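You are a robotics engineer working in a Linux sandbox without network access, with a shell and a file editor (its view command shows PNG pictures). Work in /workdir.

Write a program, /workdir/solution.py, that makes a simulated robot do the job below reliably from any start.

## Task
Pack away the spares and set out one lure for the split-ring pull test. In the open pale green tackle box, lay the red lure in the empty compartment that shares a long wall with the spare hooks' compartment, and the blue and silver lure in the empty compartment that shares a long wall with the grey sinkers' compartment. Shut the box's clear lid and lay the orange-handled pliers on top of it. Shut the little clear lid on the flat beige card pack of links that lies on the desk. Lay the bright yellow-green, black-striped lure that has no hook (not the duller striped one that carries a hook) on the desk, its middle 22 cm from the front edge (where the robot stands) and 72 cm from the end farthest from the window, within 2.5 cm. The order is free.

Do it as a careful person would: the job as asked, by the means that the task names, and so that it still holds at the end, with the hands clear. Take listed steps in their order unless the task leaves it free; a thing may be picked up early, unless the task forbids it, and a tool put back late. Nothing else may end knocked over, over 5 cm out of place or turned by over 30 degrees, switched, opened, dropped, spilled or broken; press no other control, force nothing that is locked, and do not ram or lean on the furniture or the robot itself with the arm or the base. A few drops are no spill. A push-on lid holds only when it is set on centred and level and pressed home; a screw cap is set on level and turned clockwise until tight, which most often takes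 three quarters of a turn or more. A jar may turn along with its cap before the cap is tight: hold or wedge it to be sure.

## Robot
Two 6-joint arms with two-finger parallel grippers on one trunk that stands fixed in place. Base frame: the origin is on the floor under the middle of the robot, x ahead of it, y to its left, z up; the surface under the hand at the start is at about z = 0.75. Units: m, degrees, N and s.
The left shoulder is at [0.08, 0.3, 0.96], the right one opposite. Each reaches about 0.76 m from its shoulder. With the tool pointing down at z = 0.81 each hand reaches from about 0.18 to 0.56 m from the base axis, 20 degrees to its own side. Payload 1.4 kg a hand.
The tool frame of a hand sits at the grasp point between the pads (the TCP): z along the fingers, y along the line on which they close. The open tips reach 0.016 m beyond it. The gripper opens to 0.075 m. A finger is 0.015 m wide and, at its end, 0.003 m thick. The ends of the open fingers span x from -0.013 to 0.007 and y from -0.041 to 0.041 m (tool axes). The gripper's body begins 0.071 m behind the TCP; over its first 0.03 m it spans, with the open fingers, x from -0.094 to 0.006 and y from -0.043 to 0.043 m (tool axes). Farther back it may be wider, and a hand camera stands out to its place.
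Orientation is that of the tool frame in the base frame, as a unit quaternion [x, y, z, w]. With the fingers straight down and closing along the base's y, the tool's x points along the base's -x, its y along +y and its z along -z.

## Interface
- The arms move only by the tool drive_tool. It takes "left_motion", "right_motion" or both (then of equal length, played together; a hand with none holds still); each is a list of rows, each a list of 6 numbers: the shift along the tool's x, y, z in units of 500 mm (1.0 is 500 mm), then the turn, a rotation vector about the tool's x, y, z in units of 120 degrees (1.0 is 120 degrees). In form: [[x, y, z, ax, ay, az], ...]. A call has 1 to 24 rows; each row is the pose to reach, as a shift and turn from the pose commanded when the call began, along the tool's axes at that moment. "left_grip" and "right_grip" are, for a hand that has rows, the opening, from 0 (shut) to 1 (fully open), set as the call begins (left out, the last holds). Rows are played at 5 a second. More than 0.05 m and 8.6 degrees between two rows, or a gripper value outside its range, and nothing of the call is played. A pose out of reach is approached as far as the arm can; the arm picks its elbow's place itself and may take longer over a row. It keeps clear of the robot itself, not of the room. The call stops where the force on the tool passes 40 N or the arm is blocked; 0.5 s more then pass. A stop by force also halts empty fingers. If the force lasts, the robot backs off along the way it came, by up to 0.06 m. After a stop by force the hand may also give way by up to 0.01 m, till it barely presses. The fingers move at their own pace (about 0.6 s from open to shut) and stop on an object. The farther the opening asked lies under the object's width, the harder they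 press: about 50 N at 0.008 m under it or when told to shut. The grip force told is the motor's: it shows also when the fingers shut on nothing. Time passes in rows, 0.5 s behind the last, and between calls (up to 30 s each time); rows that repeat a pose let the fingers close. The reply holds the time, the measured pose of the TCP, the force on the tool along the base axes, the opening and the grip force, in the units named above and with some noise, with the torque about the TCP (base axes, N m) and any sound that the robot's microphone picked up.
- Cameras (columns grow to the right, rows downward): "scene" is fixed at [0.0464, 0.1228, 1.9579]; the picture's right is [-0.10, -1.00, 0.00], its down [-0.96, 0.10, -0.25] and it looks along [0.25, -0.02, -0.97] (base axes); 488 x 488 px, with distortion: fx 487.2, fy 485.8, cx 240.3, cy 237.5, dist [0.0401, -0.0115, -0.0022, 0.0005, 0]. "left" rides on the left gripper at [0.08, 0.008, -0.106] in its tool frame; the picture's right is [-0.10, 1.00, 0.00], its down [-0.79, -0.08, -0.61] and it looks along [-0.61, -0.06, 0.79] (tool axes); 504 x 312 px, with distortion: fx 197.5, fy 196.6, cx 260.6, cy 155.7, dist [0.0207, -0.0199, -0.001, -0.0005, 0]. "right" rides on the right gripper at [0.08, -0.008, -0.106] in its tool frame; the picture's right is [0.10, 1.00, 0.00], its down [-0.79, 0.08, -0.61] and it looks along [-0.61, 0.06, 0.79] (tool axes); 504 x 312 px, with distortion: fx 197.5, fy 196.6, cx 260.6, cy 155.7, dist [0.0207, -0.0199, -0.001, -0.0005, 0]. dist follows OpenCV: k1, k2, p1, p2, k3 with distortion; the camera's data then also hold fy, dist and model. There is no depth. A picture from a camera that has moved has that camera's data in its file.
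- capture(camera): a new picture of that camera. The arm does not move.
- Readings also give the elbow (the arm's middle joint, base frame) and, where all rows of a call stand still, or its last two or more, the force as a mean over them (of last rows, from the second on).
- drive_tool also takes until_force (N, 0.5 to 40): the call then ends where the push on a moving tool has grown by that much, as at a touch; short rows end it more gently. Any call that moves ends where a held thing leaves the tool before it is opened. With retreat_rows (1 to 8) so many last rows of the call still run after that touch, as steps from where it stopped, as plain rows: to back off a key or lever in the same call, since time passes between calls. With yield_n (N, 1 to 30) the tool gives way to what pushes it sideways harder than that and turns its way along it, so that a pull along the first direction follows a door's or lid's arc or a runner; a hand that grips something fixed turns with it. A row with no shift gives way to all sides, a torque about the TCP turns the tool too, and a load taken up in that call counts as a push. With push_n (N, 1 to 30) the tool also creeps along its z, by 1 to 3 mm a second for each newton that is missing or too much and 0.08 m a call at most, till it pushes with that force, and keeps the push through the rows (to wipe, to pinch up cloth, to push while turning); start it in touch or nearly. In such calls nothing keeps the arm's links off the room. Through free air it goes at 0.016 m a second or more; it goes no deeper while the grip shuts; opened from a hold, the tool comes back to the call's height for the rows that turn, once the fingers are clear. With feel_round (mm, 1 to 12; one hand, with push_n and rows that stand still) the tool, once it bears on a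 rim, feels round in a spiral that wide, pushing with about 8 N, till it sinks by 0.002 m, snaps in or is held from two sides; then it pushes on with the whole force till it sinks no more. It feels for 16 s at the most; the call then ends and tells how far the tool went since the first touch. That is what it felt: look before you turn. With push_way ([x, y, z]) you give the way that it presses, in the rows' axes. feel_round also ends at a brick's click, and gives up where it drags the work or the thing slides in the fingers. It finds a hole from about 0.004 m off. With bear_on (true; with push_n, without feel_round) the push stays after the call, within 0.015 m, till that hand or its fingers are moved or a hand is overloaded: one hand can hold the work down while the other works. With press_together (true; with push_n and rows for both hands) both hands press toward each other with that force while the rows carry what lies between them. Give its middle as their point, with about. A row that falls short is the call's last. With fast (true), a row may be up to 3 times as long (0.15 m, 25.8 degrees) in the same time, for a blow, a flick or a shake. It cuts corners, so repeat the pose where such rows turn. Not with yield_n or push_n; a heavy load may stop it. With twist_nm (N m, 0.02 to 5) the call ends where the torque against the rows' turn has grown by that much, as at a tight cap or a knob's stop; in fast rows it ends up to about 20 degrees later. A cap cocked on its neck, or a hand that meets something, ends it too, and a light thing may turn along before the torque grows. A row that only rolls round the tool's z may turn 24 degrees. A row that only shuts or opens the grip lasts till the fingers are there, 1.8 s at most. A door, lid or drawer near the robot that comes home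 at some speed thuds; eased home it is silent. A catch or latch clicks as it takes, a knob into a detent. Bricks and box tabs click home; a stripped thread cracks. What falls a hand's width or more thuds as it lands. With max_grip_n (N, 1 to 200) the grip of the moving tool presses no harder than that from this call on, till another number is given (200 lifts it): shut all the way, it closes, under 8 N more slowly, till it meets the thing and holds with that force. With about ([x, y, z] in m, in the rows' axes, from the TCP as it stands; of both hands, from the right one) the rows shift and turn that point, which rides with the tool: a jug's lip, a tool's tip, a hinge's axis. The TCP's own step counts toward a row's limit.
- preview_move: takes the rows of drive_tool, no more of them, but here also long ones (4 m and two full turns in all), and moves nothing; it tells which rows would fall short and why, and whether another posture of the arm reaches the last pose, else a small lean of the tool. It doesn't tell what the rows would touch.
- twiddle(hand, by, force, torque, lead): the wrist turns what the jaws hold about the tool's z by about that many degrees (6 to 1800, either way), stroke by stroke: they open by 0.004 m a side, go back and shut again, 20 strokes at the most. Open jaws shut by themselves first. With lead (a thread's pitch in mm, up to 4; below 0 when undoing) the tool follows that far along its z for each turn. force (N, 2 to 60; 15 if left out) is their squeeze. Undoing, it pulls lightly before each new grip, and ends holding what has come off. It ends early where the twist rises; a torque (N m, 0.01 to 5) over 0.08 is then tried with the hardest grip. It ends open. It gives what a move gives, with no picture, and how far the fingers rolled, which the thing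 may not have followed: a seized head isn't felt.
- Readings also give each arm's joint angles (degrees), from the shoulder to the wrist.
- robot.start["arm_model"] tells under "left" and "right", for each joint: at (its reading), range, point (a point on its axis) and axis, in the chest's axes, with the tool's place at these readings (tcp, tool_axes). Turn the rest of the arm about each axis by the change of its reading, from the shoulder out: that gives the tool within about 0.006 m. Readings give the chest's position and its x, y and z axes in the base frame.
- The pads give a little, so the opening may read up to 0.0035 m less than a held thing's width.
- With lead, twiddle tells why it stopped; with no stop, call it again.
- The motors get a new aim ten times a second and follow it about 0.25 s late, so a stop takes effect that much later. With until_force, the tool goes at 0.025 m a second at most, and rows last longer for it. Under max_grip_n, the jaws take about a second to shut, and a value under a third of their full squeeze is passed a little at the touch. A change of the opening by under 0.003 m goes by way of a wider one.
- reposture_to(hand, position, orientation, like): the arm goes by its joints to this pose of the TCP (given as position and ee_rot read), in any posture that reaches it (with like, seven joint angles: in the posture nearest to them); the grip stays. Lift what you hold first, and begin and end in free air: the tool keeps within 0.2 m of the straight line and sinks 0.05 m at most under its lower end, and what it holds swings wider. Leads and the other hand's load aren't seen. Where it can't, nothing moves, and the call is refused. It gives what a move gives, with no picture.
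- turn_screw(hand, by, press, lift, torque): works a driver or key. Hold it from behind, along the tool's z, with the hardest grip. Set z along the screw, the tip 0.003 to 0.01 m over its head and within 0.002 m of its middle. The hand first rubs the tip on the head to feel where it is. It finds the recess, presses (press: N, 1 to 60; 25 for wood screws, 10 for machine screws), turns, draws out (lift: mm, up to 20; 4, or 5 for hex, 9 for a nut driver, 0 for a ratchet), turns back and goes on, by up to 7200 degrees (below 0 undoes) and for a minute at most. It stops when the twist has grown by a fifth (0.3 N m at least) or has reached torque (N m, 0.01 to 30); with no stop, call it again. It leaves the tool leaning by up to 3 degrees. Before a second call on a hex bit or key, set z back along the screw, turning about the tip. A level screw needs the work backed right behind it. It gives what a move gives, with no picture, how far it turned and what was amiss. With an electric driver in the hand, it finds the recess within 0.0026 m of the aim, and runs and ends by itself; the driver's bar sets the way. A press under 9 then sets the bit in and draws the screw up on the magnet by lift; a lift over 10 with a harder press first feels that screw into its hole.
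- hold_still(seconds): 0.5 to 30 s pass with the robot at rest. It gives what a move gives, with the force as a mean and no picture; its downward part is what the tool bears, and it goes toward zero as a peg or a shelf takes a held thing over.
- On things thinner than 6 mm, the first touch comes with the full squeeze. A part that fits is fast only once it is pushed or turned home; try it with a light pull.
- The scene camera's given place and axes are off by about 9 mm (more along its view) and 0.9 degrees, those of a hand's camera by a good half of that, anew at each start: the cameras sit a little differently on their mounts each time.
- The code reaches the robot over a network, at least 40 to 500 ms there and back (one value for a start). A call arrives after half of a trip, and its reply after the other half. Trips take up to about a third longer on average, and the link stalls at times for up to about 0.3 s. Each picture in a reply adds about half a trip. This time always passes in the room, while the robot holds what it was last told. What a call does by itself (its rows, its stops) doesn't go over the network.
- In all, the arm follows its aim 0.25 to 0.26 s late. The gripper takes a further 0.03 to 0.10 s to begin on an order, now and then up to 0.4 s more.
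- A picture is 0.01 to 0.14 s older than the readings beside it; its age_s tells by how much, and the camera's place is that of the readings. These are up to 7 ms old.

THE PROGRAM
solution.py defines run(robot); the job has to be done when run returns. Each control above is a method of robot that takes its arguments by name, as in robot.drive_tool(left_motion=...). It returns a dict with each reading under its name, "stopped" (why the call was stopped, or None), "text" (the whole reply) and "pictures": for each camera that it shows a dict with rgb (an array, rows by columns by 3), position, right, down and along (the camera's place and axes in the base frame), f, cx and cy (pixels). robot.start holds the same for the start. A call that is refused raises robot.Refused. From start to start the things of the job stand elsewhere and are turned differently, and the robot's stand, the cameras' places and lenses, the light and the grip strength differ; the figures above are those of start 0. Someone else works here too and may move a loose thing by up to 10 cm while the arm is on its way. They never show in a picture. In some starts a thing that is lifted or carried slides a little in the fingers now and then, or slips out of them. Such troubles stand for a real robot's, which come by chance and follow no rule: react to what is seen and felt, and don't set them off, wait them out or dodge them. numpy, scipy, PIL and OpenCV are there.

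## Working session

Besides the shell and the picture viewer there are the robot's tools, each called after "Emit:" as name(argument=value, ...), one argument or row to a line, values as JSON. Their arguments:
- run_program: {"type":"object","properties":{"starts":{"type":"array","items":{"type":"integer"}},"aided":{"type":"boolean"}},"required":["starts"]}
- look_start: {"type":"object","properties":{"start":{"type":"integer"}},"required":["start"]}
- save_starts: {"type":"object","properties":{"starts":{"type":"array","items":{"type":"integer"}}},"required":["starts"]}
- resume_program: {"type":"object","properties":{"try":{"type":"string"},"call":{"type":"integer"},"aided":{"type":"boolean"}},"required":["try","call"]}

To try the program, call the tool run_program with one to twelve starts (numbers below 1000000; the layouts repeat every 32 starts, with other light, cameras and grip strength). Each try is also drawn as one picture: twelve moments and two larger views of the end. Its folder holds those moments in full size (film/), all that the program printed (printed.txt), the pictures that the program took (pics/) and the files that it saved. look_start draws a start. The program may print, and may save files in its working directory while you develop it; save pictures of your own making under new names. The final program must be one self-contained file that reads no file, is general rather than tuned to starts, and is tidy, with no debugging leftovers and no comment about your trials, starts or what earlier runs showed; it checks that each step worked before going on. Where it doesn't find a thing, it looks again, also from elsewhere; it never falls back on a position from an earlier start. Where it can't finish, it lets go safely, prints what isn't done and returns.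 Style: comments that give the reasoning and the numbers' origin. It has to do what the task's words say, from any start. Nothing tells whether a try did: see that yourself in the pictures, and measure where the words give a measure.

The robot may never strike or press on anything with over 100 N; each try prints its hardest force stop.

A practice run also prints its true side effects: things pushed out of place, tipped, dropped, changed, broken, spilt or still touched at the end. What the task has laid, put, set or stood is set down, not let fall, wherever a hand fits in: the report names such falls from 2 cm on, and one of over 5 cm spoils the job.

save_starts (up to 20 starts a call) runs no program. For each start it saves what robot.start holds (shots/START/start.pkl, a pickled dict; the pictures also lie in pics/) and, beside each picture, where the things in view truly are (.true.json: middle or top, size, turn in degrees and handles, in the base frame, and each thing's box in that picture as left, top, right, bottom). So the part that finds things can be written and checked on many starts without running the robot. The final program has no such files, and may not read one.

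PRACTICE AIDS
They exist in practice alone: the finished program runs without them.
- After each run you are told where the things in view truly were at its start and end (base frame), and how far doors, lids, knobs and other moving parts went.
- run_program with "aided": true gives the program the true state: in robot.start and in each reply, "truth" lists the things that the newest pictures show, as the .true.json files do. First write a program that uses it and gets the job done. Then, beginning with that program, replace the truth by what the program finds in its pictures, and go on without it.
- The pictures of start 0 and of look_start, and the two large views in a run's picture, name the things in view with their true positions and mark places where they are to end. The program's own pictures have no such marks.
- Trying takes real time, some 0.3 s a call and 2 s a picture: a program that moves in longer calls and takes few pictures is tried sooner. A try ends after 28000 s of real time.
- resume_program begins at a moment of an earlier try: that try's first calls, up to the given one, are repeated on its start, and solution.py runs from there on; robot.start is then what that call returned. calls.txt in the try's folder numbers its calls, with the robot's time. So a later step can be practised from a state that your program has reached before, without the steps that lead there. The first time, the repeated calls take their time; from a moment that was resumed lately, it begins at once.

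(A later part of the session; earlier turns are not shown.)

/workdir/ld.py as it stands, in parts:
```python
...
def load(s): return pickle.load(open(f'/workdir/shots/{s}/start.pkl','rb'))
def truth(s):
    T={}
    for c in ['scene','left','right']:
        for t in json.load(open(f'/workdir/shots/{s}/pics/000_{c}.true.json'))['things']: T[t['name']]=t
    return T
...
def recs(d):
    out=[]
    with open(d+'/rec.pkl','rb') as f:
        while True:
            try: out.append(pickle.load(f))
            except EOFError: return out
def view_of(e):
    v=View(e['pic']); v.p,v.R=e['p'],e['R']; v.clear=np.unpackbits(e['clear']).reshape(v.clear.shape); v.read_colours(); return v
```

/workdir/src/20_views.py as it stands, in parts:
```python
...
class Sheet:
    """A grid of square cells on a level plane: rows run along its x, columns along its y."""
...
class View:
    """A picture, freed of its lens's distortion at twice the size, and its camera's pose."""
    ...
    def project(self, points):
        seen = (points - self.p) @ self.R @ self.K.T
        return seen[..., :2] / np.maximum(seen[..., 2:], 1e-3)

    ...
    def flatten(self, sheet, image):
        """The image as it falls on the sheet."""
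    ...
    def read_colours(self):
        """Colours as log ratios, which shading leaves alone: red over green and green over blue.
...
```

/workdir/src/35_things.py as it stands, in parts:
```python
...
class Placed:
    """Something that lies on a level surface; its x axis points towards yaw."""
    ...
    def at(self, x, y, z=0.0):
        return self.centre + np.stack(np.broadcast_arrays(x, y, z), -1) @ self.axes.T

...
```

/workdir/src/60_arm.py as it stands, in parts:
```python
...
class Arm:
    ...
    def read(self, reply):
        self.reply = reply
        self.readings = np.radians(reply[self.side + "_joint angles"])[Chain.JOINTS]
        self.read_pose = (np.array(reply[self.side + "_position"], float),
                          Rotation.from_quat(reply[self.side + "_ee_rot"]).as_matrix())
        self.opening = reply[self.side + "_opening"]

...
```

```bash
cd /workdir && cat src/50_planning.py src/55_grasps.py
```

```text
# ---------------------------------------------------------------------------------------------
# Room to move
# ---------------------------------------------------------------------------------------------

def finger_corners(opening, side, z):
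    """The corners of a finger's cross-sections at z (tool frame). The task gives the fingers' ends;
    the taper is as the hand cameras show it."""
    z = np.asarray(z, float)
    back = np.interp(-z, [-TIP_Z, 0.0, 0.042, 0.06], [-0.008, -0.016, -0.057, -0.07])
    thick = np.interp(-z, [-TIP_Z, 0.012, 0.056], [0.003, 0.007, 0.025])
    return np.array([np.stack([x + 0 * z, side * (opening / 2 + t + 0 * z), z], -1)
                     for t in (thick, 0) for x in (0.007, back)])


def hand_spheres(opening, spacing):
    """The hand as spheres (x, y, z, radius) in the tool's frame: fingers, rail, motors, camera."""
    spheres = []
    for side in (-1, 1):
        front, back = finger_corners(opening, side, np.arange(TIP_Z, -0.072, -spacing))[:2]
        spheres += [(*point, 0.0) for point in np.vstack([front, back, (front + back) / 2])]
    spheres += [(x, y, -0.086, 0.016) for x in np.linspace(-0.082, -0.006, 4)
                for y in np.linspace(-0.032, 0.032, 4)]
    spheres += [(-0.044, 0, z, 0.032) for z in (-0.12, -0.15, -0.18, -0.21)]
    spheres += [(x, 0, -0.108, 0.01) for x in np.linspace(-0.005, 0.055, 4)]
    return np.array(spheres + [(0.083, 0, -0.108, 0.019)])


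def arm_spheres(chain, q, on_hand):
    """Centres and radii of the spheres on the hand, the wrist and the forearm in postures q."""
    p, R, points, axes = chain.forward(q)
    centres = [p[..., None, :] + on_hand[:, :3] @ transposed(R)]
    # The wrist's middle motor, 64 mm thick, stands out 0.1 m from the hand's axis, away from the
    # shoulder. It is level with the top of the open lid when the fingers are down in the box.
    crossing = p + R @ [-0.044, 0, -0.167]
    out = axes[..., 4, :] * np.sign(chain.axes[4, 0])
    frame = np.stack([out, axes[..., 3, :], np.cross(out, axes[..., 3, :])], -2)
    motor = np.array([(along, 0.022 * np.cos(a), 0.022 * np.sin(a))
                      for along in (0.05, 0.07, 0.092) for a in np.arange(8) * np.pi / 4])
    centres.append(crossing[..., None, :] + motor @ frame)
    share = np.linspace(0, 0.6, 4)[:, None]
    centres.append(points[..., 3:4, :] * (1 - share) + points[..., 2:3, :] * share)
    radii = np.r_[on_hand[:, 3], np.full(len(motor), 0.013), np.full(len(share), 0.04)]
    return np.concatenate(centres, -2).astype(np.float32), radii.astype(np.float32)


class Block:
    """A cuboid in the way, with a cuboid hollow in it (a Block too) if one is given."""

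    def __init__(self, centre, axes, size, hollow=None):
        self.centre, self.axes = np.float32(centre), np.float32(axes)
        self.half, self.hollow = np.float32(size) / 2, hollow

    def distance(self, points):
        x, y, z = np.moveaxis(np.abs((points - self.centre) @ self.axes) - self.half, -1, 0)
        outside = np.sqrt(np.maximum(x, 0) ** 2 + np.maximum(y, 0) ** 2 + np.maximum(z, 0) ** 2)
        own = outside + np.minimum(np.maximum(np.maximum(x, y), z), 0)
        return own if self.hollow is None else np.maximum(own, -self.hollow.distance(points))


def clearance(chain, q, on_hand, blocks, floor=DESK_Z):
    """The least gap between the arm and the blocks or the floor level. Towards the wrist a few
    millimetres are taken off, as the hand's tilt is less sure than its fingertips' place."""
    centres, radii = arm_spheres(chain, q, on_hand)
    gaps = centres[..., 2] - np.float32(floor)
    for block in blocks:
        gaps = np.minimum(gaps, block.distance(centres))
    return np.min(gaps - radii - np.float32(0.004) * (radii > 0.009), -1)


def short_of(gap, wanted):
    """A cost: 0 with the wanted gap or more, 1 with none, and rising further from there."""
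    lack = np.clip(1 - gap / wanted, 0, None)
    return np.where(lack < 1, lack ** 2, 2 * lack - 1)


def find_route(chain, start, end, on_hand, blocks, floor, margin, keep_low):
    """Postures from start to end that keep the margin from the blocks, or as much of it as the
    two ends have. The route is a straight line in joint space, bent by two Bezier handles."""
    t = np.linspace(0, 1, 36)[:, None]
    bends = np.hstack([3 * t * (1 - t) ** 2, 3 * t ** 2 * (1 - t)])
    # Swing; shoulder and elbow, each with the wrist keeping the hand's pitch; the pitch itself.
    ways = np.array([[1, 0, 0, 0, 0, 0], [0, 1, 0, -1, 0, 0], [0, 0, 1, -1, 0, 0], [0, 0, 0, 1, 0, 0]])
    low, high = (f([start, end, limit], 0) for f, limit in ((np.min, chain.low), (np.max, chain.high)))
    at_ends = clearance(chain, np.array([start, end]), on_hand, blocks, floor)

    def postures(handles):
        return np.clip(start + t * (end - start) + bends @ handles.reshape(-1, 2, 4) @ ways, low, high)

    def judge(handles):
        q = postures(handles)
        p = chain.forward(q)[0]
        way = np.cumsum(np.linalg.norm(np.diff(p, axis=1, prepend=p[:, :1]), axis=-1), 1)
        wanted = np.minimum(margin, np.minimum(at_ends[0] + 0.15 * way,
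                                               at_ends[1] + 0.15 * (way[:, -1:] - way)) - 0.002)
        lack = np.maximum(wanted - clearance(chain, q, on_hand, blocks, floor), 0)
        # The trunk and the arms' beam fill the room behind x = 0.12.
        lack += np.maximum(min(0.2, p[0, 0, 0], p[0, -1, 0]) - 0.03 - p[..., 0], 0)
        effort = way[:, -1] + 0.1 * np.abs(np.diff(q, axis=1)).sum((1, 2))
        height = 5 * p[..., 2].mean(1) if keep_low else 0
        return lack.max(1), effort + height + 40 * lack.max(1) + 100 * lack.mean(1)

    handles = np.zeros(8)
    if judge(handles)[0][0] > 0:
        limit = np.tile([0.7, 1.0, 1.2, 0.7], 2)
        lifts = np.outer([0, 0.15, 0.3, 0.5, 0.8], [0, -0.7, -0.3, -0.2] * 2)
        for count, rounds in ((50, 10), (150, 16)):
            handles = search(lambda h: judge(h)[1], -limit, limit, count, rounds, [lifts, handles])[0]
            if judge(handles)[0][0] < 0.003:
                break
        if judge(handles)[0][0] > 0.6 * margin:
            raise Trouble("no free route for the hand")
    return postures(handles)[0]


# ---------------------------------------------------------------------------------------------
# Choosing how to take a thing and how to lay it down
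# ---------------------------------------------------------------------------------------------

HOVER = 0.055    # above the work: clears the box's 36 mm walls, and the camera sees between the fingers
RELEASE = 0.007  # the jaws open this much wider than a thing to let go of it in a narrow place
LOW_FLOOR = DESK_Z - 0.03  # for clearance where the fingertips are meant to touch the desk


class Site:
    """A place to lay a thing: the point for its middle on the surface, the way its length should
    run, and by how much the point (along and across) and the way may be missed."""

    def __init__(self, point, yaw, shift, swing, blocks):
        self.point, self.yaw, self.blocks = np.array(point, float), yaw, blocks
        self.shift, self.swing = shift, swing


class Stroke:
    """A straight way down to the work pose (p, R) from the hover, HOVER higher along rise; or a
    stack of them."""

    def __init__(self, chain, p, R, slant):
        self.p, self.R = p, R
        rise = UP - np.asarray(slant)[..., None] * (UP + R[..., 2])
        self.rise = rise / rise[..., 2:]
        self.q, miss = chain.inverse(p, R)
        self.hover, hover_miss = chain.inverse(p + HOVER * self.rise, R, self.q)
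        self.chain = chain
        self.reach_cost = (1000 * np.maximum(np.maximum(miss, hover_miss) - 0.0005, 0)
                           + 0.5 * (chain.strain(self.q) + chain.strain(self.hover)))

    def gap(self, on_hand, blocks):
        share = np.array([0, 0.3, 0.6, 1])[:, None]
        q = self.q[..., None, :] * (1 - share) + self.hover[..., None, :] * share
        return clearance(self.chain, q, on_hand, blocks, LOW_FLOOR).min(-1)


def lowest(R, spheres):
    """How far the lowest of these tool-frame spheres lies above the TCP."""
    return np.min(apply(spheres[..., :3], R[..., 2, :]) - spheres[..., 3], -1)


def finger_ends(opening):
    corners = np.vstack([finger_corners(opening, side, TIP_Z) for side in (-1, 1)])
    return np.c_[corners, np.zeros(8)]


def grasp_stroke(chain, thing, opening, way, pitch, roll):
    """The jaws across the thing, their tips just down to the surface under it. A way below 0 takes
    it the other way round."""
    R = tool_axes(thing.yaw + np.pi * (way < 0), pitch, roll)
    z = thing.centre[2] - thing.kind.thickness / 2 - lowest(R, finger_ends(opening))
    p = thing.centre + R[..., 2] * ((z - thing.centre[2]) / R[..., 2, 2])[..., None]
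    return Stroke(chain, p, R, np.ones_like(z))


def in_hand(thing, p, R):
    """The thing's centre and axes in the frame of a tool at (p, R) whose jaws have centred it."""
    centre = apply(transposed(R), thing.centre - p) * [1, 0, 1]
    along = apply(transposed(R), thing.axes[:, 0]) * [1, 0, 1]
    along /= np.linalg.norm(along, axis=-1, keepdims=True)
    across = np.sign(along[..., :1]) * [0, -1.0, 0]
    return centre, np.stack([along, across, np.cross(along, across)], -1)


def held_spheres(kind, centre, axes):
    own = kind.spheres()
    moved = centre[..., None, :] + own[:, :3] @ transposed(axes)
    return np.concatenate([moved, np.broadcast_to(own[:, 3:], moved.shape[:-1] + (1,))], -1)


def laying_stroke(chain, kind, hold, site, way, swing, pitch, roll, along, across, slant):
    """The held thing over the site, so low that it or a fingertip touches."""
    centre, axes = hold
    R = tool_axes(site.yaw + swing + np.pi * (way < 0), pitch, roll)
    middle = apply(R, centre + kind.middle * axes[..., 0])
    p = Placed(site.point, site.yaw).at(along, across) - middle
    p[..., 2] = site.point[2] - np.minimum(lowest(R, held_spheres(kind, centre, axes)),
                                           lowest(R, finger_ends(kind.width)))
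    return Stroke(chain, p, R, slant)


def grasp_cost(stroke, opening, blocks, pitch, roll):
    # A roll leaves one fingertip higher than the other on a thing only 11 mm thick.
    return (stroke.reach_cost + 4 * short_of(stroke.gap(hand_spheres(opening, 0.008), blocks), 0.008)
            + 0.3 * (pitch / (25 * DEG)) ** 2 + 0.5 * (roll / (7 * DEG)) ** 2)


def laying_cost(stroke, kind, hold, site, swing, pitch, roll, along, across):
    on_hand = hand_spheres(kind.width + RELEASE, 0.005)
    gap = stroke.gap(on_hand, site.blocks)
    spheres = held_spheres(kind, *hold)
    for height in (0.0, 0.02):
        centres = (stroke.p + height * stroke.rise)[..., None, :] + spheres[..., :3] @ transposed(stroke.R)
        for block in site.blocks:
            gap = np.minimum(gap, np.min(block.distance(centres) - spheres[..., 3], -1))
    # What is let go at a slope drops by that slope times half its length or width.
    slopes = np.abs(stroke.R @ hold[1])[..., 2, :]
    drop = slopes[..., 0] * kind.length / 2 + slopes[..., 1] * kind.width / 2
    return (stroke.reach_cost + 4 * short_of(gap, 0.007) + 0.5 * (drop / 0.006) ** 2
            + 0.2 * (pitch / (25 * DEG)) ** 2 + 0.1 * (swing / max(site.swing, 1e-3)) ** 2
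            + 0.1 * ((along / site.shift[0]) ** 2 + (across / site.shift[1]) ** 2)), gap


# Beyond these pitches the camera or the gripper's body comes too near the desk.
PITCH_RANGE = -20 * DEG, 30 * DEG
GRASP_LOW, GRASP_HIGH = [-1, PITCH_RANGE[0], -10 * DEG], [1, PITCH_RANGE[1], 10 * DEG]


def laying_bounds(site):
    high = np.array([1, site.swing, PITCH_RANGE[1], 25 * DEG, *site.shift, 1])
    return np.r_[-high[:2], PITCH_RANGE[0], -high[3:6], 0], high


def plan_grasp(chain, thing, opening, blocks, site=None):
    """The grasp that serves best for taking the thing and, if a site is given, for laying it
    there with the same arm: (cost, grasp_stroke's last three arguments)."""
    low, high = GRASP_LOW, GRASP_HIGH
    if site is not None:
        low, high = (np.r_[a, b] for a, b in zip((low, high), laying_bounds(site)))

    def cost(choices):
        grasp, laying = choices.T[:3], choices.T[3:]
        stroke = grasp_stroke(chain, thing, opening, *grasp)
        total = grasp_cost(stroke, opening, blocks, *grasp[1:])
        if site is None:
            return total
        hold = in_hand(thing, stroke.p, stroke.R)
        stroke = laying_stroke(chain, thing.kind, hold, site, *laying)
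        return total + laying_cost(stroke, thing.kind, hold, site, *laying[1:6])[0]

    best, least = search(cost, low, high, *((60, 5) if site is None else (150, 10)))
    return least, best[:3]


def plan_laying(chain, kind, hold, site):
    """How to lay the held thing on the site: (cost, least gap, laying_stroke's choices)."""
    def judge(choices):
        stroke = laying_stroke(chain, kind, hold, site, *choices.T)
        return laying_cost(stroke, kind, hold, site, *choices.T[1:6])

    best, least = search(lambda choices: judge(choices)[0], *laying_bounds(site), 150, 12)
    return least, judge(best[None])[1][0], best


class Push:
    """A shut fingertip's way along a lid's arc to the angle end, or a stack of such ways. It starts
    STANDOFF away from the lid. The hand's tilt changes evenly from its first to its last."""

    STANDOFF, STEPS = 0.018, 9

    def __init__(self, chain, lid, end, overlap, choices):
        yaw, pitch, roll, last_pitch, last_roll, aside = np.asarray(choices).T[..., None]
        share = np.linspace(0, 1, self.STEPS - 1)[[0, *range(self.STEPS - 1)]]
        self.angles = lid.angle + share * (end - lid.angle)
        side = np.sign(lid.angle - end)  # from outside to shut it, from inside to open it
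        away = side * lid.frame(self.angles)[..., 2]
        self.R = tool_axes(yaw, pitch + share * (last_pitch - pitch), roll + share * (last_roll - roll))
        # Of the finger's points that are not beyond the lid's edge, the nearest is to touch the lid.
        radius = lid.length - overlap[0] - share * (overlap[1] - overlap[0])
        p = lid.point(self.angles, radius, aside) - TIP_Z * self.R[..., 2]
        finger = np.vstack([finger_corners(0.0, s, np.arange(TIP_Z, -0.06, -0.006))[:2] for s in (-1, 1)])
        points = (p - lid.hinge)[..., None, :] + finger.reshape(-1, 3) @ transposed(self.R)
        _, inward, above = np.moveaxis(points @ lid.frame(self.angles), -1, 0)
        gap = np.min(np.where(-inward < lid.length + 0.002, side * above, 1), -1)
        self.p = p + away * (0.002 - gap + self.STANDOFF * (np.arange(self.STEPS) == 0))[..., None]
        self.q, self.miss = chain.inverse(self.p, self.R)


def plan_push(chain, lid, end, overlap, blocks):
    """The best Push of this lid for one arm: (cost, Push)."""
    hand = hand_spheres(0.0, 0.008)
    upper_hand = hand[hand[:, 2] < -0.045]

    def cost(choices):
        push = Push(chain, lid, end, overlap, choices)
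        gap = clearance(chain, push.q[:, 0], hand, [lid.block(), *blocks]) + 0.002
        for step in (1, 3, 5, 8):
            moved = [lid.block(push.angles[step]), *blocks]
            gap = np.minimum(gap, clearance(chain, push.q[:, step], upper_hand, moved))
        return (1000 * np.maximum(push.miss.max(1) - 0.0005, 0) + 0.5 * chain.strain(push.q).max(1)
                + 4 * short_of(gap, 0.012) + 10 * (np.abs(np.diff(push.q, axis=1)).max((1, 2)) > 0.7)
                + np.sum((choices[:, 1:] / [70 * DEG, 50 * DEG, 35 * DEG, 25 * DEG, 0.4 * lid.width]) ** 2, 1))

    high = [np.pi, 55 * DEG, 35 * DEG, PITCH_RANGE[1], 25 * DEG, 0.25 * lid.width]
    low = [-np.pi, PITCH_RANGE[0], -35 * DEG, PITCH_RANGE[0], -25 * DEG, -0.25 * lid.width]
    best, least = search(cost, low, high, 80, 8)
    return least, Push(chain, lid, end, overlap, best)


def plan_look(chain, now, point, height, on_hand, blocks):
    """A posture that shows the point from about this height, as nearly from above as the arm can:
    (cost, posture). The point is to lie in the upper half of the picture, which the fingers leave
    free: 9 degrees beyond the tool's z as the camera sits."""
    camera = np.array([0.08, 0.0, -0.106])

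    def solve(choices):
        yaw, pitch, roll, ahead, aside, rise = choices.T
        R = tool_axes(yaw, pitch, roll)
        ray = apply(R, np.stack([-np.tan(ahead), np.tan(aside), np.ones_like(ahead)], -1))
        steep = -ray[:, 2] / np.linalg.norm(ray, axis=1)
        at = point + ray * ((height + rise) / np.minimum(ray[:, 2], -0.1))[:, None]
        return (*chain.inverse(at - apply(R, camera), R), np.arccos(steep))

    def cost(choices):
        q, miss, slant = solve(choices)
        gap = clearance(chain, q, on_hand, blocks, DESK_Z + 0.02)
        return (1000 * np.maximum(miss - 0.0005, 0) + 0.5 * chain.strain(q) + 6 * short_of(gap, 0.035)
                + (slant / (25 * DEG)) ** 2 + 0.05 * np.sum((q - now) ** 2, 1)
                + np.sum(((choices[:, 1:] - [0, 0, 20 * DEG, 0, 0])
                          / [60 * DEG, 40 * DEG, 15 * DEG, 30 * DEG, 0.07]) ** 2, 1))

    best, least = search(cost, [-np.pi, -30 * DEG, -25 * DEG, 12 * DEG, -25 * DEG, -0.03],
                         [np.pi, 35 * DEG, 25 * DEG, 30 * DEG, 25 * DEG, 0.1], 120, 7)
    return least, solve(best[None])[0][0]
```

```bash
cd /workdir && cat src/60_arm.py dev_head.py dev_aided.py ld.py; tail -n +150 runs/008_start0/log.txt; cat runs/008_start0/printed.txt | tail -30; ls runs/008_start0
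```

```text
# ---------------------------------------------------------------------------------------------
# Moving an arm
# ---------------------------------------------------------------------------------------------

class Stopped(Trouble):
    """The robot ended a move before its end."""


class Arm:
    """One arm. p, R and q are its true pose and posture as the calibration has them; aim is the
    pose last commanded, from which drive_tool counts its rows."""

    def __init__(self, robot, side, chain, calibration):
        self.robot, self.side, self.chain, self.calibration = robot, side, chain, calibration
        self.sign = 1 if side == "left" else -1
        self.read(robot.start)
        self.aim = self.read_pose
        self.grip = 1.0
        self.load = None  # spheres of what it holds, in the tool's frame

    def read(self, reply):
        self.reply = reply
        self.readings = np.radians(reply[self.side + "_joint angles"])[Chain.JOINTS]
        self.read_pose = (np.array(reply[self.side + "_position"], float),
                          Rotation.from_quat(reply[self.side + "_ee_rot"]).as_matrix())
        self.opening = reply[self.side + "_opening"]

    @property
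    def pose(self):
        return self.calibration.corrected(self.side, self.readings, *self.read_pose)

    @property
    def q(self):
        return self.readings + self.calibration.joint_error(self.side, self.readings)

    def spheres(self):
        hand = hand_spheres(max(self.opening, self.grip * FULL_OPENING), 0.012)
        return hand if self.load is None else np.vstack([hand, self.load])

    def drive(self, poses, **options):
        """One call of drive_tool through these commanded poses."""
        p, R = self.aim
        rows = [[*map(float, R.T @ (to_p - p) / 0.5), *map(float, rotvec(R.T @ to_R) / (120 * DEG))]
                for to_p, to_R in poses]
        reply = self.robot.drive_tool(**{self.side + "_motion": rows, self.side + "_grip": self.grip}, **options)
        self.read(reply)
        self.aim = self.read_pose if reply["stopped"] else poses[-1]
        if reply["stopped"]:
            raise Stopped(f"the {self.side} arm was stopped: {reply['stopped']}")

    def follow(self, postures, speed, trim=np.zeros(6), **options):
        """Go through true postures at up to this speed, easing in and out. By the end, the command
        is off by trim (shift and turn, base axes)."""
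        p, R = self.calibration.command(self.side, np.asarray(postures))
        p = np.vstack([self.aim[0], p + trim[:3]])
        R = np.concatenate([self.aim[1][None], rot(trim[3:]) @ R])
        turns = rotvec(R[1:] @ transposed(R[:-1]))
        # Rows are played at 5 a second and may be 8.6 degrees apart.
        rows = np.r_[0, np.cumsum(np.maximum(np.linalg.norm(np.diff(p, axis=0), axis=1) / (speed / 5),
                                             np.linalg.norm(turns, axis=1) / (8 * DEG)) + 1e-6)]
        calls = int(np.ceil(rows[-1] / 20))
        share = rows[-1] / calls
        pace = np.ones(int(np.ceil(share)) + 2)
        pace[[0, -1]] = 0.5
        for call in range(calls):
            along = np.interp(share * (call + np.cumsum(pace) / pace.sum()), rows, np.arange(len(rows)))
            index = np.minimum(along.astype(int), len(turns) - 1)
            poses = [(p[i] + part * (p[i + 1] - p[i]), rot(part * turns[i]) @ R[i])
                     for i, part in zip(index, along - index)]
            self.drive(poses + poses[-1:] * (call == calls - 1), **options)

    def glide(self, p, R, speed=0.08, trim=np.zeros(6), **options):
        """Go straight to a true pose."""
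        from_p, from_R = self.pose
        steps = int(np.ceil(np.linalg.norm(p - from_p) / 0.02 + 0.01))
        share = np.arange(1, steps + 1)[:, None] / steps
        postures, _ = self.chain.inverse(from_p + share * (p - from_p),
                                         rot(share * rotvec(R @ from_R.T)) @ from_R, self.q)
        self.follow(postures, speed, trim, **options)

    def miss(self, p, R):
        now_p, now_R = self.pose
        return np.r_[p - now_p, rotvec(R @ now_R.T)]

    def travel(self, posture, blocks, margin=0.025):
        """Go to a posture round the blocks, 25 mm or more over the desk. A load is carried low and
        slowly, so that it falls only a little if it slips."""
        route = find_route(self.chain, self.q, posture, self.spheres(), blocks, DESK_Z + 0.01, margin,
                           self.load is not None)
        self.follow(route[1:], 0.2 if self.load is None else 0.12)
        miss = self.miss(*self.chain.forward(posture)[:2])
        # More than friction explains means that the robot's aim is not where it was thought.
        if np.linalg.norm(miss[:3]) > 0.012 or np.linalg.norm(miss[3:]) > 3 * DEG:
            self.aim = self.read_pose
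            if np.linalg.norm(miss[:3]) > 0.04:
                raise Trouble(f"the {self.side} arm fell short of its pose")
            self.follow([posture], 0.1)

    def descend(self, stroke, heights, trim=np.zeros(6)):
        """Go down the stroke by stages. Friction holds the joints back by the same amount as long
        as they keep their way, so what one stage misses by is added to the next one's command."""
        for height in heights:
            p = stroke.p + height * stroke.rise
            self.glide(p, stroke.R, 0.05, trim)
            trim = trim + self.miss(p, stroke.R)
            log("descend", height, np.round(1000 * self.miss(p, stroke.R)[:3], 1), np.round(self.miss(p, stroke.R)[3:] / DEG, 1), self.reply[self.side + "_force"])
        return trim

    def set_jaws(self, opening, **options):
        self.grip = float(np.clip(opening / FULL_OPENING, 0, 1))
        self.drive([self.aim] * 3, **options)

    def look(self):
        """A picture from the hand's camera with its true pose and the hand masked out."""
        view = View(self.robot.capture(camera=self.side)["pictures"][self.side])
        p, R = self.read_pose
        self.camera = R.T @ (view.p - p), R.T @ view.R  # as read, in the tool's frame
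        read = view.p, view.R
        view.p, view.R = self.calibration.mounted(self.side, *self.camera)
        for side in (-1, 1):
            for z in ([TIP_Z, -0.012], [-0.012, -0.075]):
                view.hide(finger_corners(self.opening, side, z).reshape(-1, 3), 8)
        view.hide(np.array([(x, y, -0.068) for x in (-0.1, 0.01) for y in (-0.065, 0.065)]
                           + [(-0.02, y, -0.12) for y in (-0.065, 0.065)]), 8)
        view.p, view.R = read
        view.read_colours()
        view.fitted = self.calibration.locate(self.side, self.readings, view)
        return view


import pickle as _pk, time as _tm
_LOG=open('log.txt','w'); _REC=[]; _T0=_tm.time(); TRUTH={}
np.set_printoptions(linewidth=200,suppress=True,precision=4)
def log(*a): print('%5.0f'%(_tm.time()-_T0),*a,file=_LOG,flush=True)
class Spy:
    def __init__(s,robot): s.r=robot; s.start=robot.start; s.Refused=robot.Refused; s.n=0; s.note(robot.start)
    def note(s,r):
        for t in r.get('truth') or []: TRUTH[t['name']]=t
    def __getattr__(s,name):
        def f(**k):
            r=getattr(s.r,name)(**k); s.n+=1; s.note(r); s.last=r
            known=('time','left_','right_','chest','left joints','right joints')
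            extra=[l for l in r['text'].split('\n') if not l.startswith(known) and l!='taken']
            if extra: log('   call',s.n,name,extra)
            return r
        return f
def record(robot,view,**k):
    pic=next(iter(robot.last['pictures'].values()))
    _REC.append(dict(call=robot.n,pic=pic,p=view.p,R=view.R,clear=np.packbits(view.clear),truth=robot.last.get('truth'),**k))
    _pk.dump(_REC[-1],open('rec.pkl','ab'))
_look=Arm.look
def _spy_look(self):
    v=_look(self); c=self.calibration
    log('look',self.side,'call',self.robot.n,v.fitted,*((np.round(1000*c.last[:3],1),np.round(c.last[3:]/DEG,2),'%.1f'%c.sigmas) if v.fitted else ()))
    record(self.robot,v,side=self.side,pose=self.pose,q=self.readings,opening=self.opening,read_pose=self.read_pose)
    return v
Arm.look=_spy_look
NAMES={'red lure':RED,'blue lure':BLUE,'lime lure':LIME,'pliers':PLIERS}
def true_thing(T,name):
    k=NAMES[name]; t=T[name]; a=np.radians(t['yaw'])
    return Thing(k,np.array(t['centre'])-k.middle*np.array([np.cos(a),np.sin(a),0]),a)
def true_box(T):
    t=T['tackle box']; a=np.radians(t['yaw']); c=np.array(t['centre']); c[2]=0.75
    return TackleBox(c+turn(2,a)@[0,0.001,0],a,np.radians(T['tackle box lid']['now']))
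def true_pack(T):
    t=T['small link pack']; c=np.array(t['centre']); c[2]=0.75
    return LinkPack(c,np.radians(t['yaw']+180),np.radians(T.get('link pack lid',{'now':100})['now']))
def run(robot):
    robot=Spy(robot)
    chest=np.array(robot.start['chest position'])
    ch={s:Chain(robot.start['arm_model'][s],chest) for s in ('left','right')}
    cal=Calibration(ch); A={s:Arm(robot,s,ch[s],cal) for s in ch}
    def park_q(a): return a.chain.inverse(np.array([0.2,a.sign*0.58,1.0]),tool_axes(a.sign*63*DEG,15*DEG))[0]
    for a in A.values():
        a.glide(a.pose[0]+[0,0,0.085],a.pose[1],0.12)
        a.follow(np.linspace(a.q,park_q(a),20)[1:],0.2)
    sv=View(robot.capture(camera='scene')['pictures']['scene']); sv.read_colours(); cal.map=DeskMap(sv); record(robot,sv,side='scene')
    def blocks(skip=None,lid=True):
        b=true_box(TRUTH); p=true_pack(TRUTH)
        return b.blocks()+p.blocks()+[true_thing(TRUTH,n).block() for n in NAMES if n!=skip and n in TRUTH]
    for a in A.values():
        views=[]
        for (x,y,z),yaw,pitch,roll in (((0.33,0.36,0.98),10,5,0),((0.44,0.30,0.98),-80,-10,20),((0.44,0.2,0.98),65,5,-25),((0.36,0.12,0.98),-25,15,0)):
            q,miss=a.chain.inverse(np.array([x,a.sign*y,z]),tool_axes(a.sign*yaw*DEG,pitch*DEG,a.sign*roll*DEG))
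            log(miss,q/DEG)
            a.travel(q,blocks()); views.append(a.look())
        tips=np.array([[0.007,s*(a.opening/2+0.001),0.0126] for s in(-1,1)])
        log('mount',cal.x[cal.parts[a.side][18:25]])
        cal.see_finger_tips(a.side,views,tips,*a.camera); log('tips',cal.tips)
        log('mount',cal.x[cal.parts[a.side][18:25]],'off',cal.x[cal.parts[a.side][:6]]/DEG)
        if a.side=='left': a.travel(park_q(a),blocks())
    def look_at(a,point,h=0.22):
        c,q=plan_look(a.chain,a.q,np.array(point),h,a.spheres(),blocks()); log('look cost',c); a.travel(q,blocks()); return a.look()
    def push(a,owner,end,radius,press):
        c,pl=plan_push(a.chain,owner.lid,end,radius,[owner.body()]); log('push cost',c,pl.q[0]/DEG,pl.q[-1]/DEG)
        a.set_jaws(0.0)
        a.travel(pl.q[0],blocks()); a.look()
        for i,j in ((1,3),(3,5),(5,7),(7,9)):
            a.follow(pl.q[i:j],0.05); a.look()
            log('lid',pl.angles[j-1]/DEG,TRUTH['tackle box lid']['now'],TRUTH['link pack lid']['now'],a.miss(pl.p[j-1],pl.R[j-1]),a.reply[a.side+'_force'])
        if press:
            for d in (0.004,0.008,0.014,0.02,0.03):
                a.glide(pl.p[-1]-UP*d,pl.R[-1],0.03); t=a.reply['text']; a.look()
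                log('press',d,TRUTH['tackle box lid']['now'],TRUTH['link pack lid']['now'],TRUTH['tackle box catch']['now'],TRUTH['link pack catch']['now'],a.miss(pl.p[-1],pl.R[-1]),a.reply[a.side+'_force'])
                if 'click' in t: break
        away=owner.lid.frame(end)[:,2]*np.sign(owner.lid.angle-end)
        a.glide(a.pose[0]+0.03*away+0.02*UP,pl.R[-1])
        a.set_jaws(0.075)
    def carry(a,name,site):
        th=true_thing(TRUTH,name); k=th.kind
        c,g=plan_grasp(a.chain,th,k.opening,blocks(name),site); log(name,'grasp',c,g/DEG)
        st=grasp_stroke(a.chain,th,k.opening,*g)
        a.grip=k.opening/0.075
        a.travel(st.hover,blocks()); a.look()
        th=true_thing(TRUTH,name); st=grasp_stroke(a.chain,th,k.opening,*g)
        trim=a.descend(st,[0.025]); a.look()
        a.descend(st,[0.01,0.0],trim)
        a.set_jaws(0.0); log('grip',a.opening,a.reply[a.side+'_grip_force']); a.look()
        hold=in_hand(th,*a.pose); a.load=held_spheres(k,*hold)
        a.glide(st.p+HOVER*st.rise,st.R); log('grip',a.opening,a.reply[a.side+'_grip_force'],a.reply[a.side+'_torque']); a.look()
        c,gap,l=plan_laying(a.chain,k,hold,site); log('lay',c,gap,l[1:4]/DEG,l[4:])
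        st=laying_stroke(a.chain,k,hold,site,*map(np.asarray,l))
        a.travel(st.hover,blocks(name)); a.look(); log('grip',a.opening)
        p,R=a.pose; log('held: true',true_thing(TRUTH,name).centre,'thought',p+R@hold[0],TRUTH[name]['tilt'])
        a.descend(st,[0.035,0.015,0.0]); a.look(); log(TRUTH[name])
        a.load=None; a.set_jaws(a.opening+RELEASE+0.002)
        a.glide(st.p+HOVER*st.rise,st.R,0.05); a.look(); log(TRUTH[name],site.point)
    r,l=A['right'],A['left']
    look_at(r,true_box(TRUTH).centre)
    push(r,true_box(TRUTH),111*DEG,(0.022,0.022),False)
    look_at(r,true_box(TRUTH).centre)
    for n,sg in (('red lure',(-1,1)),('blue lure',(1,1))):
        b=true_box(TRUTH)
        carry(r,n,Site(b.compartment(sg),b.yaw,(0.008,0.015),35*DEG,b.blocks(sg)))
    look_at(r,true_box(TRUTH).centre)
    push(r,true_box(TRUTH),0,(0.018,0.022),True)
    look_at(r,true_box(TRUTH).centre)
    r.travel(park_q(r),blocks())
    b=true_box(TRUTH)
    carry(l,'pliers',Site(b.at(0,0,0.04),b.yaw,(0.015,0.015),35*DEG,[]))
    look_at(l,true_pack(TRUTH).centre,0.16)
    push(l,true_pack(TRUTH),0,(0.010,0.010),True)
    look_at(l,true_pack(TRUTH).centre,0.16)
    f=TRUTH['desk front']['top']
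    carry(l,'lime lure',Site([f[0]+0.085,f[1]+0.1,0.75],-90*DEG,(0.001,0.001),30*DEG,blocks('lime lure')))
    l.travel(park_q(l),blocks())
    sv=View(robot.capture(camera='scene')['pictures']['scene']); sv.move(cal.x[:6]); record(robot,sv,side='scene')
import glob
for _f in sorted(glob.glob('/workdir/src/*.py')): exec(compile(open(_f).read(),_f,'exec'))
import pickle,time,sys,os,json
np.set_printoptions(linewidth=200,suppress=True,precision=3)
def load(s): return pickle.load(open(f'/workdir/shots/{s}/start.pkl','rb'))
def truth(s):
    T={}
    for c in ['scene','left','right']:
        for t in json.load(open(f'/workdir/shots/{s}/pics/000_{c}.true.json'))['things']: T[t['name']]=t
    return T
def chains(st): return {s:Chain(st['arm_model'][s],np.array(st['chest position'])) for s in('left','right')}
NAMES={'red lure':RED,'blue lure':BLUE,'lime lure':LIME,'pliers':PLIERS}
def true_thing(T,name):
    k=NAMES[name]; t=T[name]; a=np.radians(t['yaw'])
    return Thing(k,np.array(t['centre'])-k.middle*np.array([np.cos(a),np.sin(a),0]),a)
def true_box(T):
    t=T['tackle box']; a=np.radians(t['yaw']); c=np.array(t['centre']); c[2]=0.75
    return TackleBox(c+turn(2,a)@[0,0.001,0],a,np.radians(T['tackle box lid']['now']))
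def true_pack(T):
    t=T['small link pack']; c=np.array(t['centre']); c[2]=0.75
    return LinkPack(c,np.radians(t['yaw']+180),np.radians(T.get('link pack lid',{'now':100})['now']))
def recs(d):
    out=[]
    with open(d+'/rec.pkl','rb') as f:
        while True:
            try: out.append(pickle.load(f))
            except EOFError: return out
def view_of(e):
    v=View(e['pic']); v.p,v.R=e['p'],e['R']; v.clear=np.unpackbits(e['clear']).reshape(v.clear.shape); v.read_colours(); return v
  570 lime lure grasp 0.0006612381084147634 [32.774  -0.0757 -0.1401]
  581 look left call 157 True [-1.6  2.2 -0.6] [0.47 0.2  0.3 ] 1.0
  584 descend 0.025 [-2.4  1.6 -4.5] [ 0.6  0.3 -0.5] [0.3, 0.5, 1.7]
  587 look left call 159 True [-1.2  1.5 -0.1] [0.37 0.   0.31] 0.8
  590 descend 0.01 [0.6 0.  0.9] [ 0.1 -0.1  0.1] [0.5, 0.1, 2.5]
  592 descend 0.0 [-0.4 -0.2 -0.8] [0.  0.2 0.1] [-2.3, 1.4, 4.1]
  595 grip 0.011 49.7
  597 look left call 163 True [-1.7  0.9 -0.3] [ 0.48 -0.15  0.13] 0.7
  603 grip 0.011 49.7 [-0.02, -0.07, 0.01]
  605 look left call 165 True [-1.4  0.7 -1. ] [ 0.36 -0.01  0.16] 0.7
  607 lay 3.2414819688278683e-05 0.030860483646392822 [ 0.232  -0.1171 -0.0082] [0.     0.     0.7118]
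  617 look left call 167 True [-1.7 -1.6  0.1] [ 0.25 -0.05 -0.02] 0.9
  617 grip 0.011
  617 held: true [0.482 0.111 0.828] thought [0.4701 0.115  0.8152] 102
  622 descend 0.035 [-0.7  2.7 -6.5] [0.4 0.7 0.1] [0.3, 0.8, 0.6]
  625 descend 0.015 [ 1.6 -0.7  1.2] [-0.2 -0.4  0.1] [-3.3, 1.0, 1.1]
  629 descend 0.0 [-2.7  1.2 -0.3] [ 0.1  0.4 -0. ] [0.2, -0.3, 1.8]
  631 look left call 171 True [-1.4 -0.7  0.1] [ 0.27  0.05 -0.05] 0.6
  631 {'name': 'lime lure', 'centre': [0.485, 0.116, 0.77], 'size': [0.09, 0.024, 0.013], 'yaw': -90.0, 'tilt': 102, 'foot_top_z': [0.752, 0.788]}
  641 look left call 174 True [-1.1 -0.3 -1.2] [0.16 0.1  0.07] 0.6
  641 {'name': 'lime lure', 'centre': [0.497, 0.118, 0.756], 'size': [0.09, 0.024, 0.013], 'yaw': -94.0, 'tilt': 173, 'foot_top_z': [0.745, 0.766]} [0.47 0.12 0.75]
calls.txt
film
film.png
log.txt
pics
printed.txt
rec.pkl
solution.py
```

```bash
cd /workdir && cat > t7.py <<'E'
exec(open('ld.py').read())
R=recs('runs/008_start0')
def tr(e): return {t['name']:t for t in e['truth']}
ims=[]
for e in R:
    if e['call'] in (24,43,45,49,51,53,62,68,111,117,157,163):
        v=view_of(e); im=v.rgb.copy(); T=tr(e)
        for n,t in T.items():
            if 'centre' in t and n in ('red lure','blue lure','lime lure','pliers','tackle box','small link pack'):
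                c=np.array(t['centre']); s=np.array(t['size']); P=Placed(c,np.radians(t['yaw']))
                pts=P.at(np.array([-1,1,1,-1])*s[0]/2,np.array([-1,-1,1,1])*s[1]/2,0 if n!='tackle box' else 0.753-c[2])
                cv2.polylines(im,[np.int32(v.project(pts))],True,(0,255,255),1)
        cv2.putText(im,str(e['call']),(5,25),0,1,(255,255,0),2)
        ims.append(cv2.resize(im,None,fx=0.66,fy=0.66,interpolation=cv2.INTER_AREA))
M=np.vstack([np.hstack(ims[i:i+3]) for i in range(0,12,3)])
cv2.imwrite('v/a.png',M[...,::-1])
E
python t7.py
```

```text
(no output)
```

View /workdir/v/a.png

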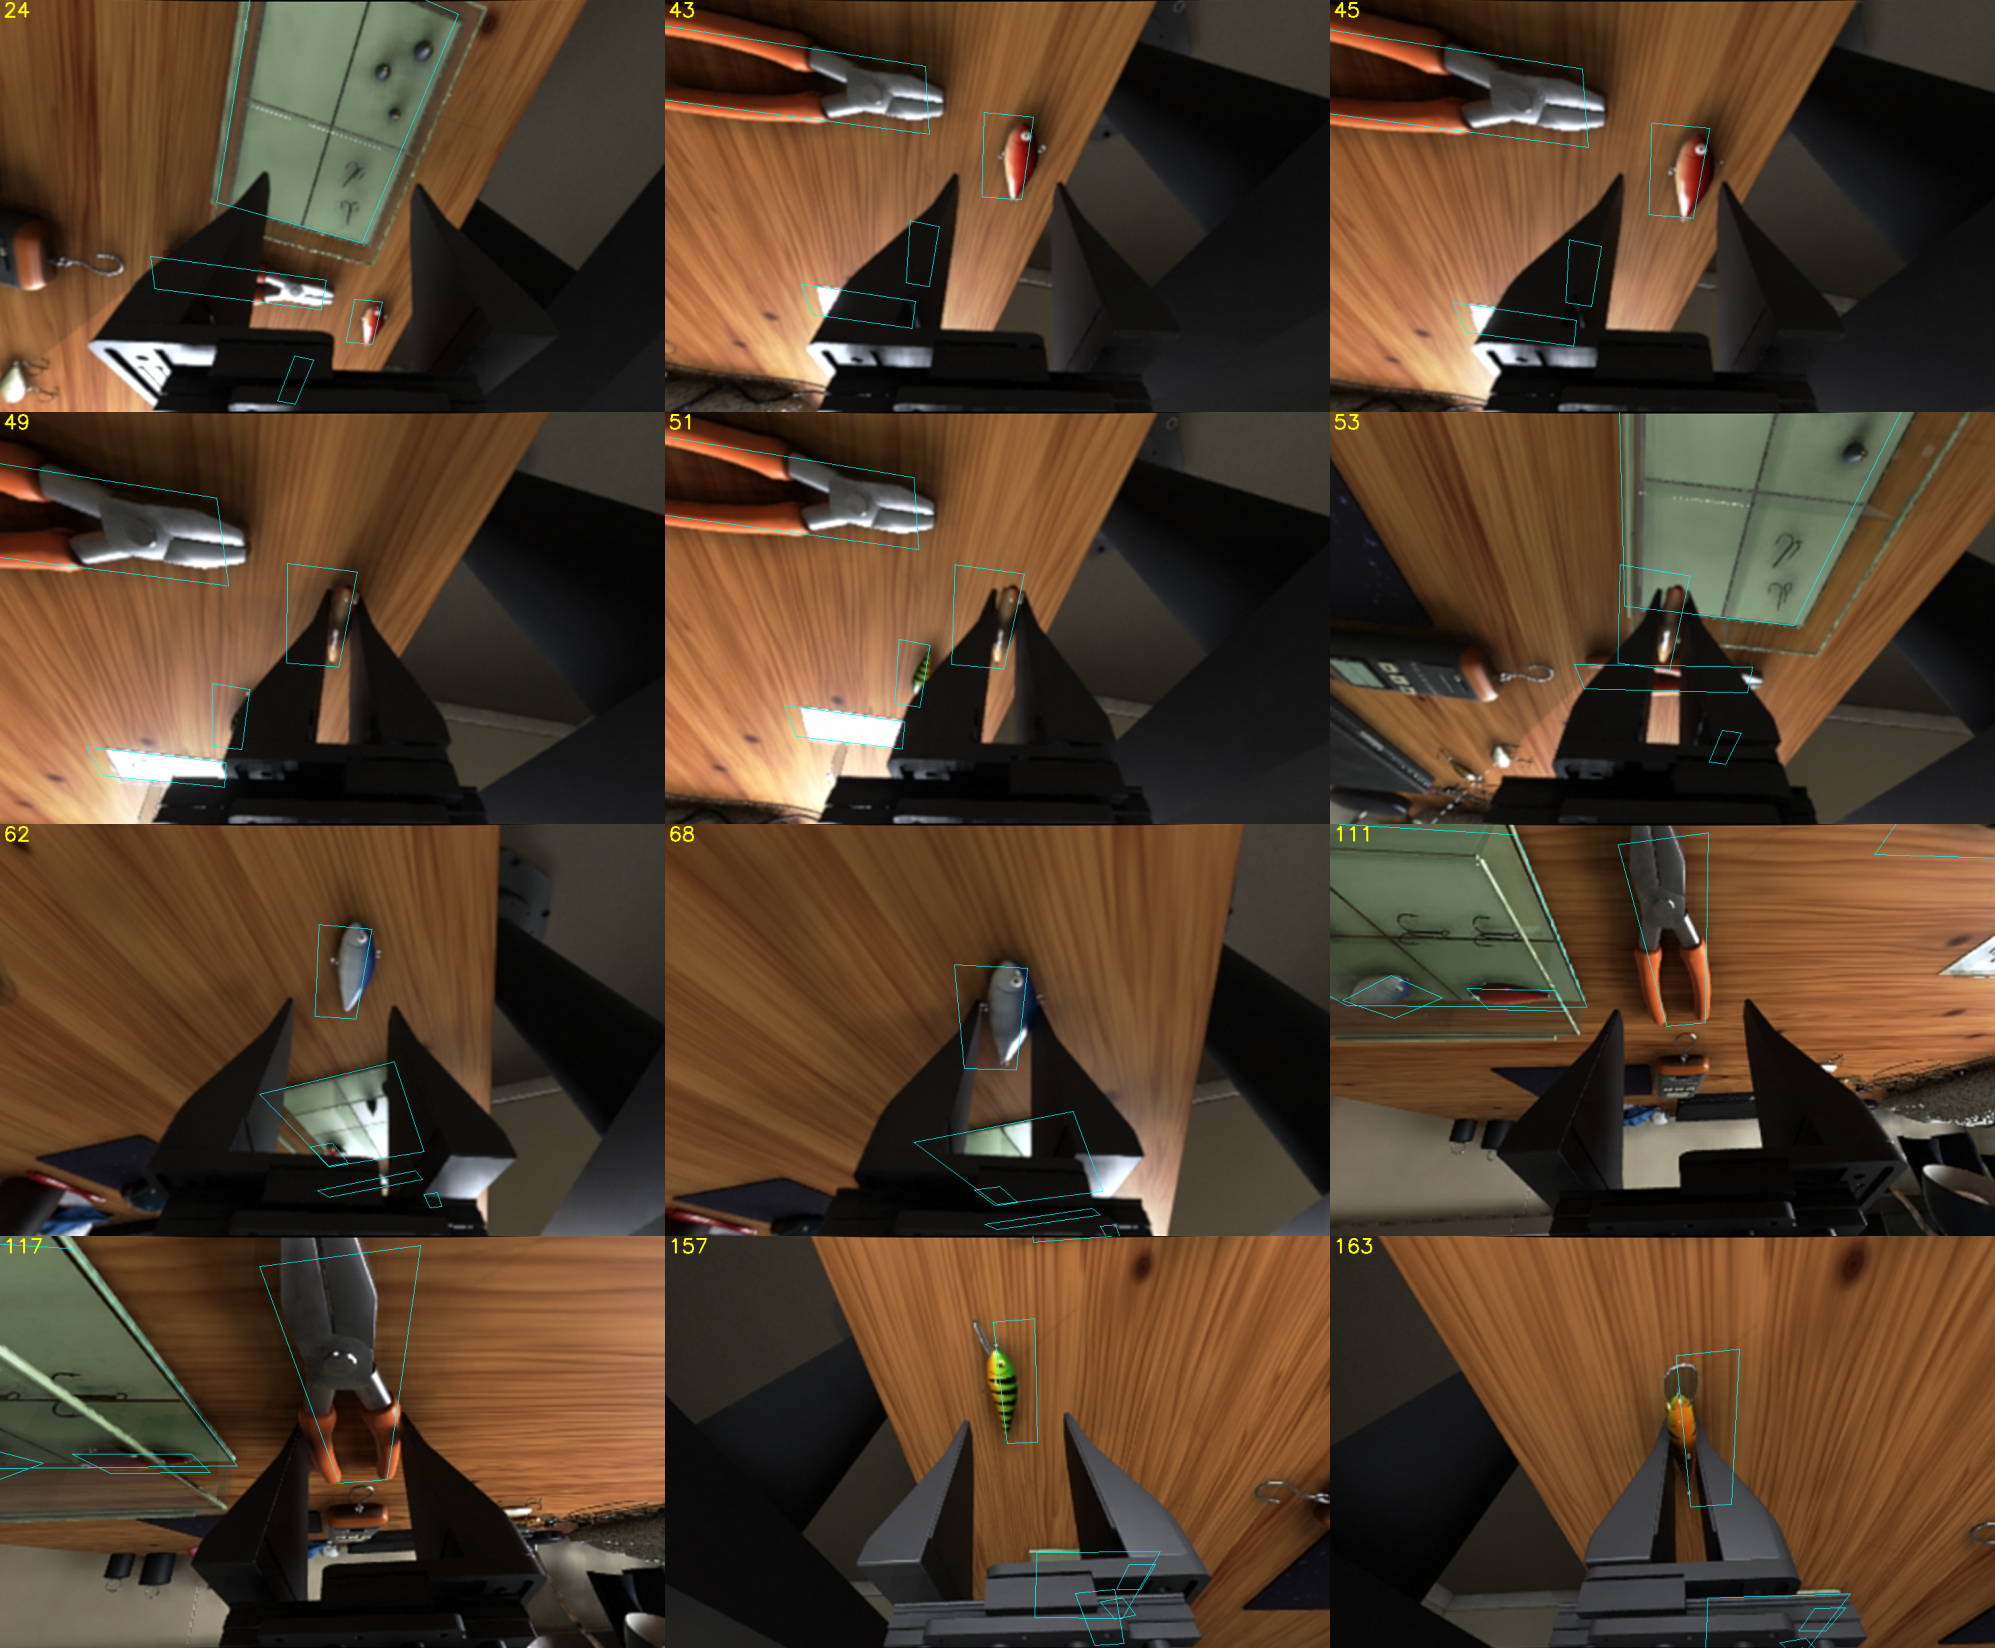

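```bash
cd /workdir && cat > t8.py <<'E'
exec(open('ld.py').read())
rows=[]
names=['red lure','blue lure','lime lure','pliers','small link pack','tackle box']
T0=truth(0); print(list(T0)); print(T0['lime lure'])
for s in range(0,32,2):
    st=load(s); T={t['name']:t for t in json.load(open(f'shots/{s}/pics/000_scene.true.json'))['things']}
    v=View(st['pictures']['scene']); v.read_colours(); row=[]
    for n in names:
        if n not in T: row.append(np.zeros((120,120,3),np.uint8)); continue
        c=T[n]['centre']; size=0.12 if 'lure' in n else 0.22 if n!='tackle box' else 0.3
        b=T[n].get('box'); 
        sh=Sheet((c[0],c[1],0.755),(size,size),size/120,np.pi)
        row.append(v.flatten(sh,v.rgb))
    rows.append(np.hstack(row)); print(s,np.round(v.wood_colour,2),end='; ')
M=np.hstack([np.vstack(rows[:8]),np.vstack(rows[8:])])
cv2.imwrite('v/a.png',M[...,::-1])
E
python t8.py
```

```text
['red lure', 'back left tackle box compartment', 'blue lure', 'back right tackle box compartment', 'tackle box lid', 'link pack lid', 'pliers', 'tackle box', 'lime lure', 'desk front', 'link pack catch', 'large sinker', 'small link pack', 'middle sinker', 'tackle box catch', 'small sinker']
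{'name': 'lime lure', 'centre': [0.34, 0.137, 0.756], 'size': [0.09, 0.024, 0.013], 'yaw': -90.0, 'tilt': 1, 'foot_top_z': [0.749, 0.763], 'box': [557, 85, 559, 94]}
0 [0.44 0.59]; 2 [0.41 0.56]; 4 [0.43 0.6 ]; 6 [0.45 0.54]; 8 [0.43 0.58]; 10 [0.43 0.56]; 12 [0.44 0.55]; 14 [0.44 0.58]; 16 [0.45 0.59]; 18 [0.44 0.58]; 20 [0.42 0.54]; 22 [0.46 0.62]; 24 [0.44 0.57]; 26 [0.42 0.55]; 28 [0.48 0.59]; 30 [0.5 0.6]; 
```

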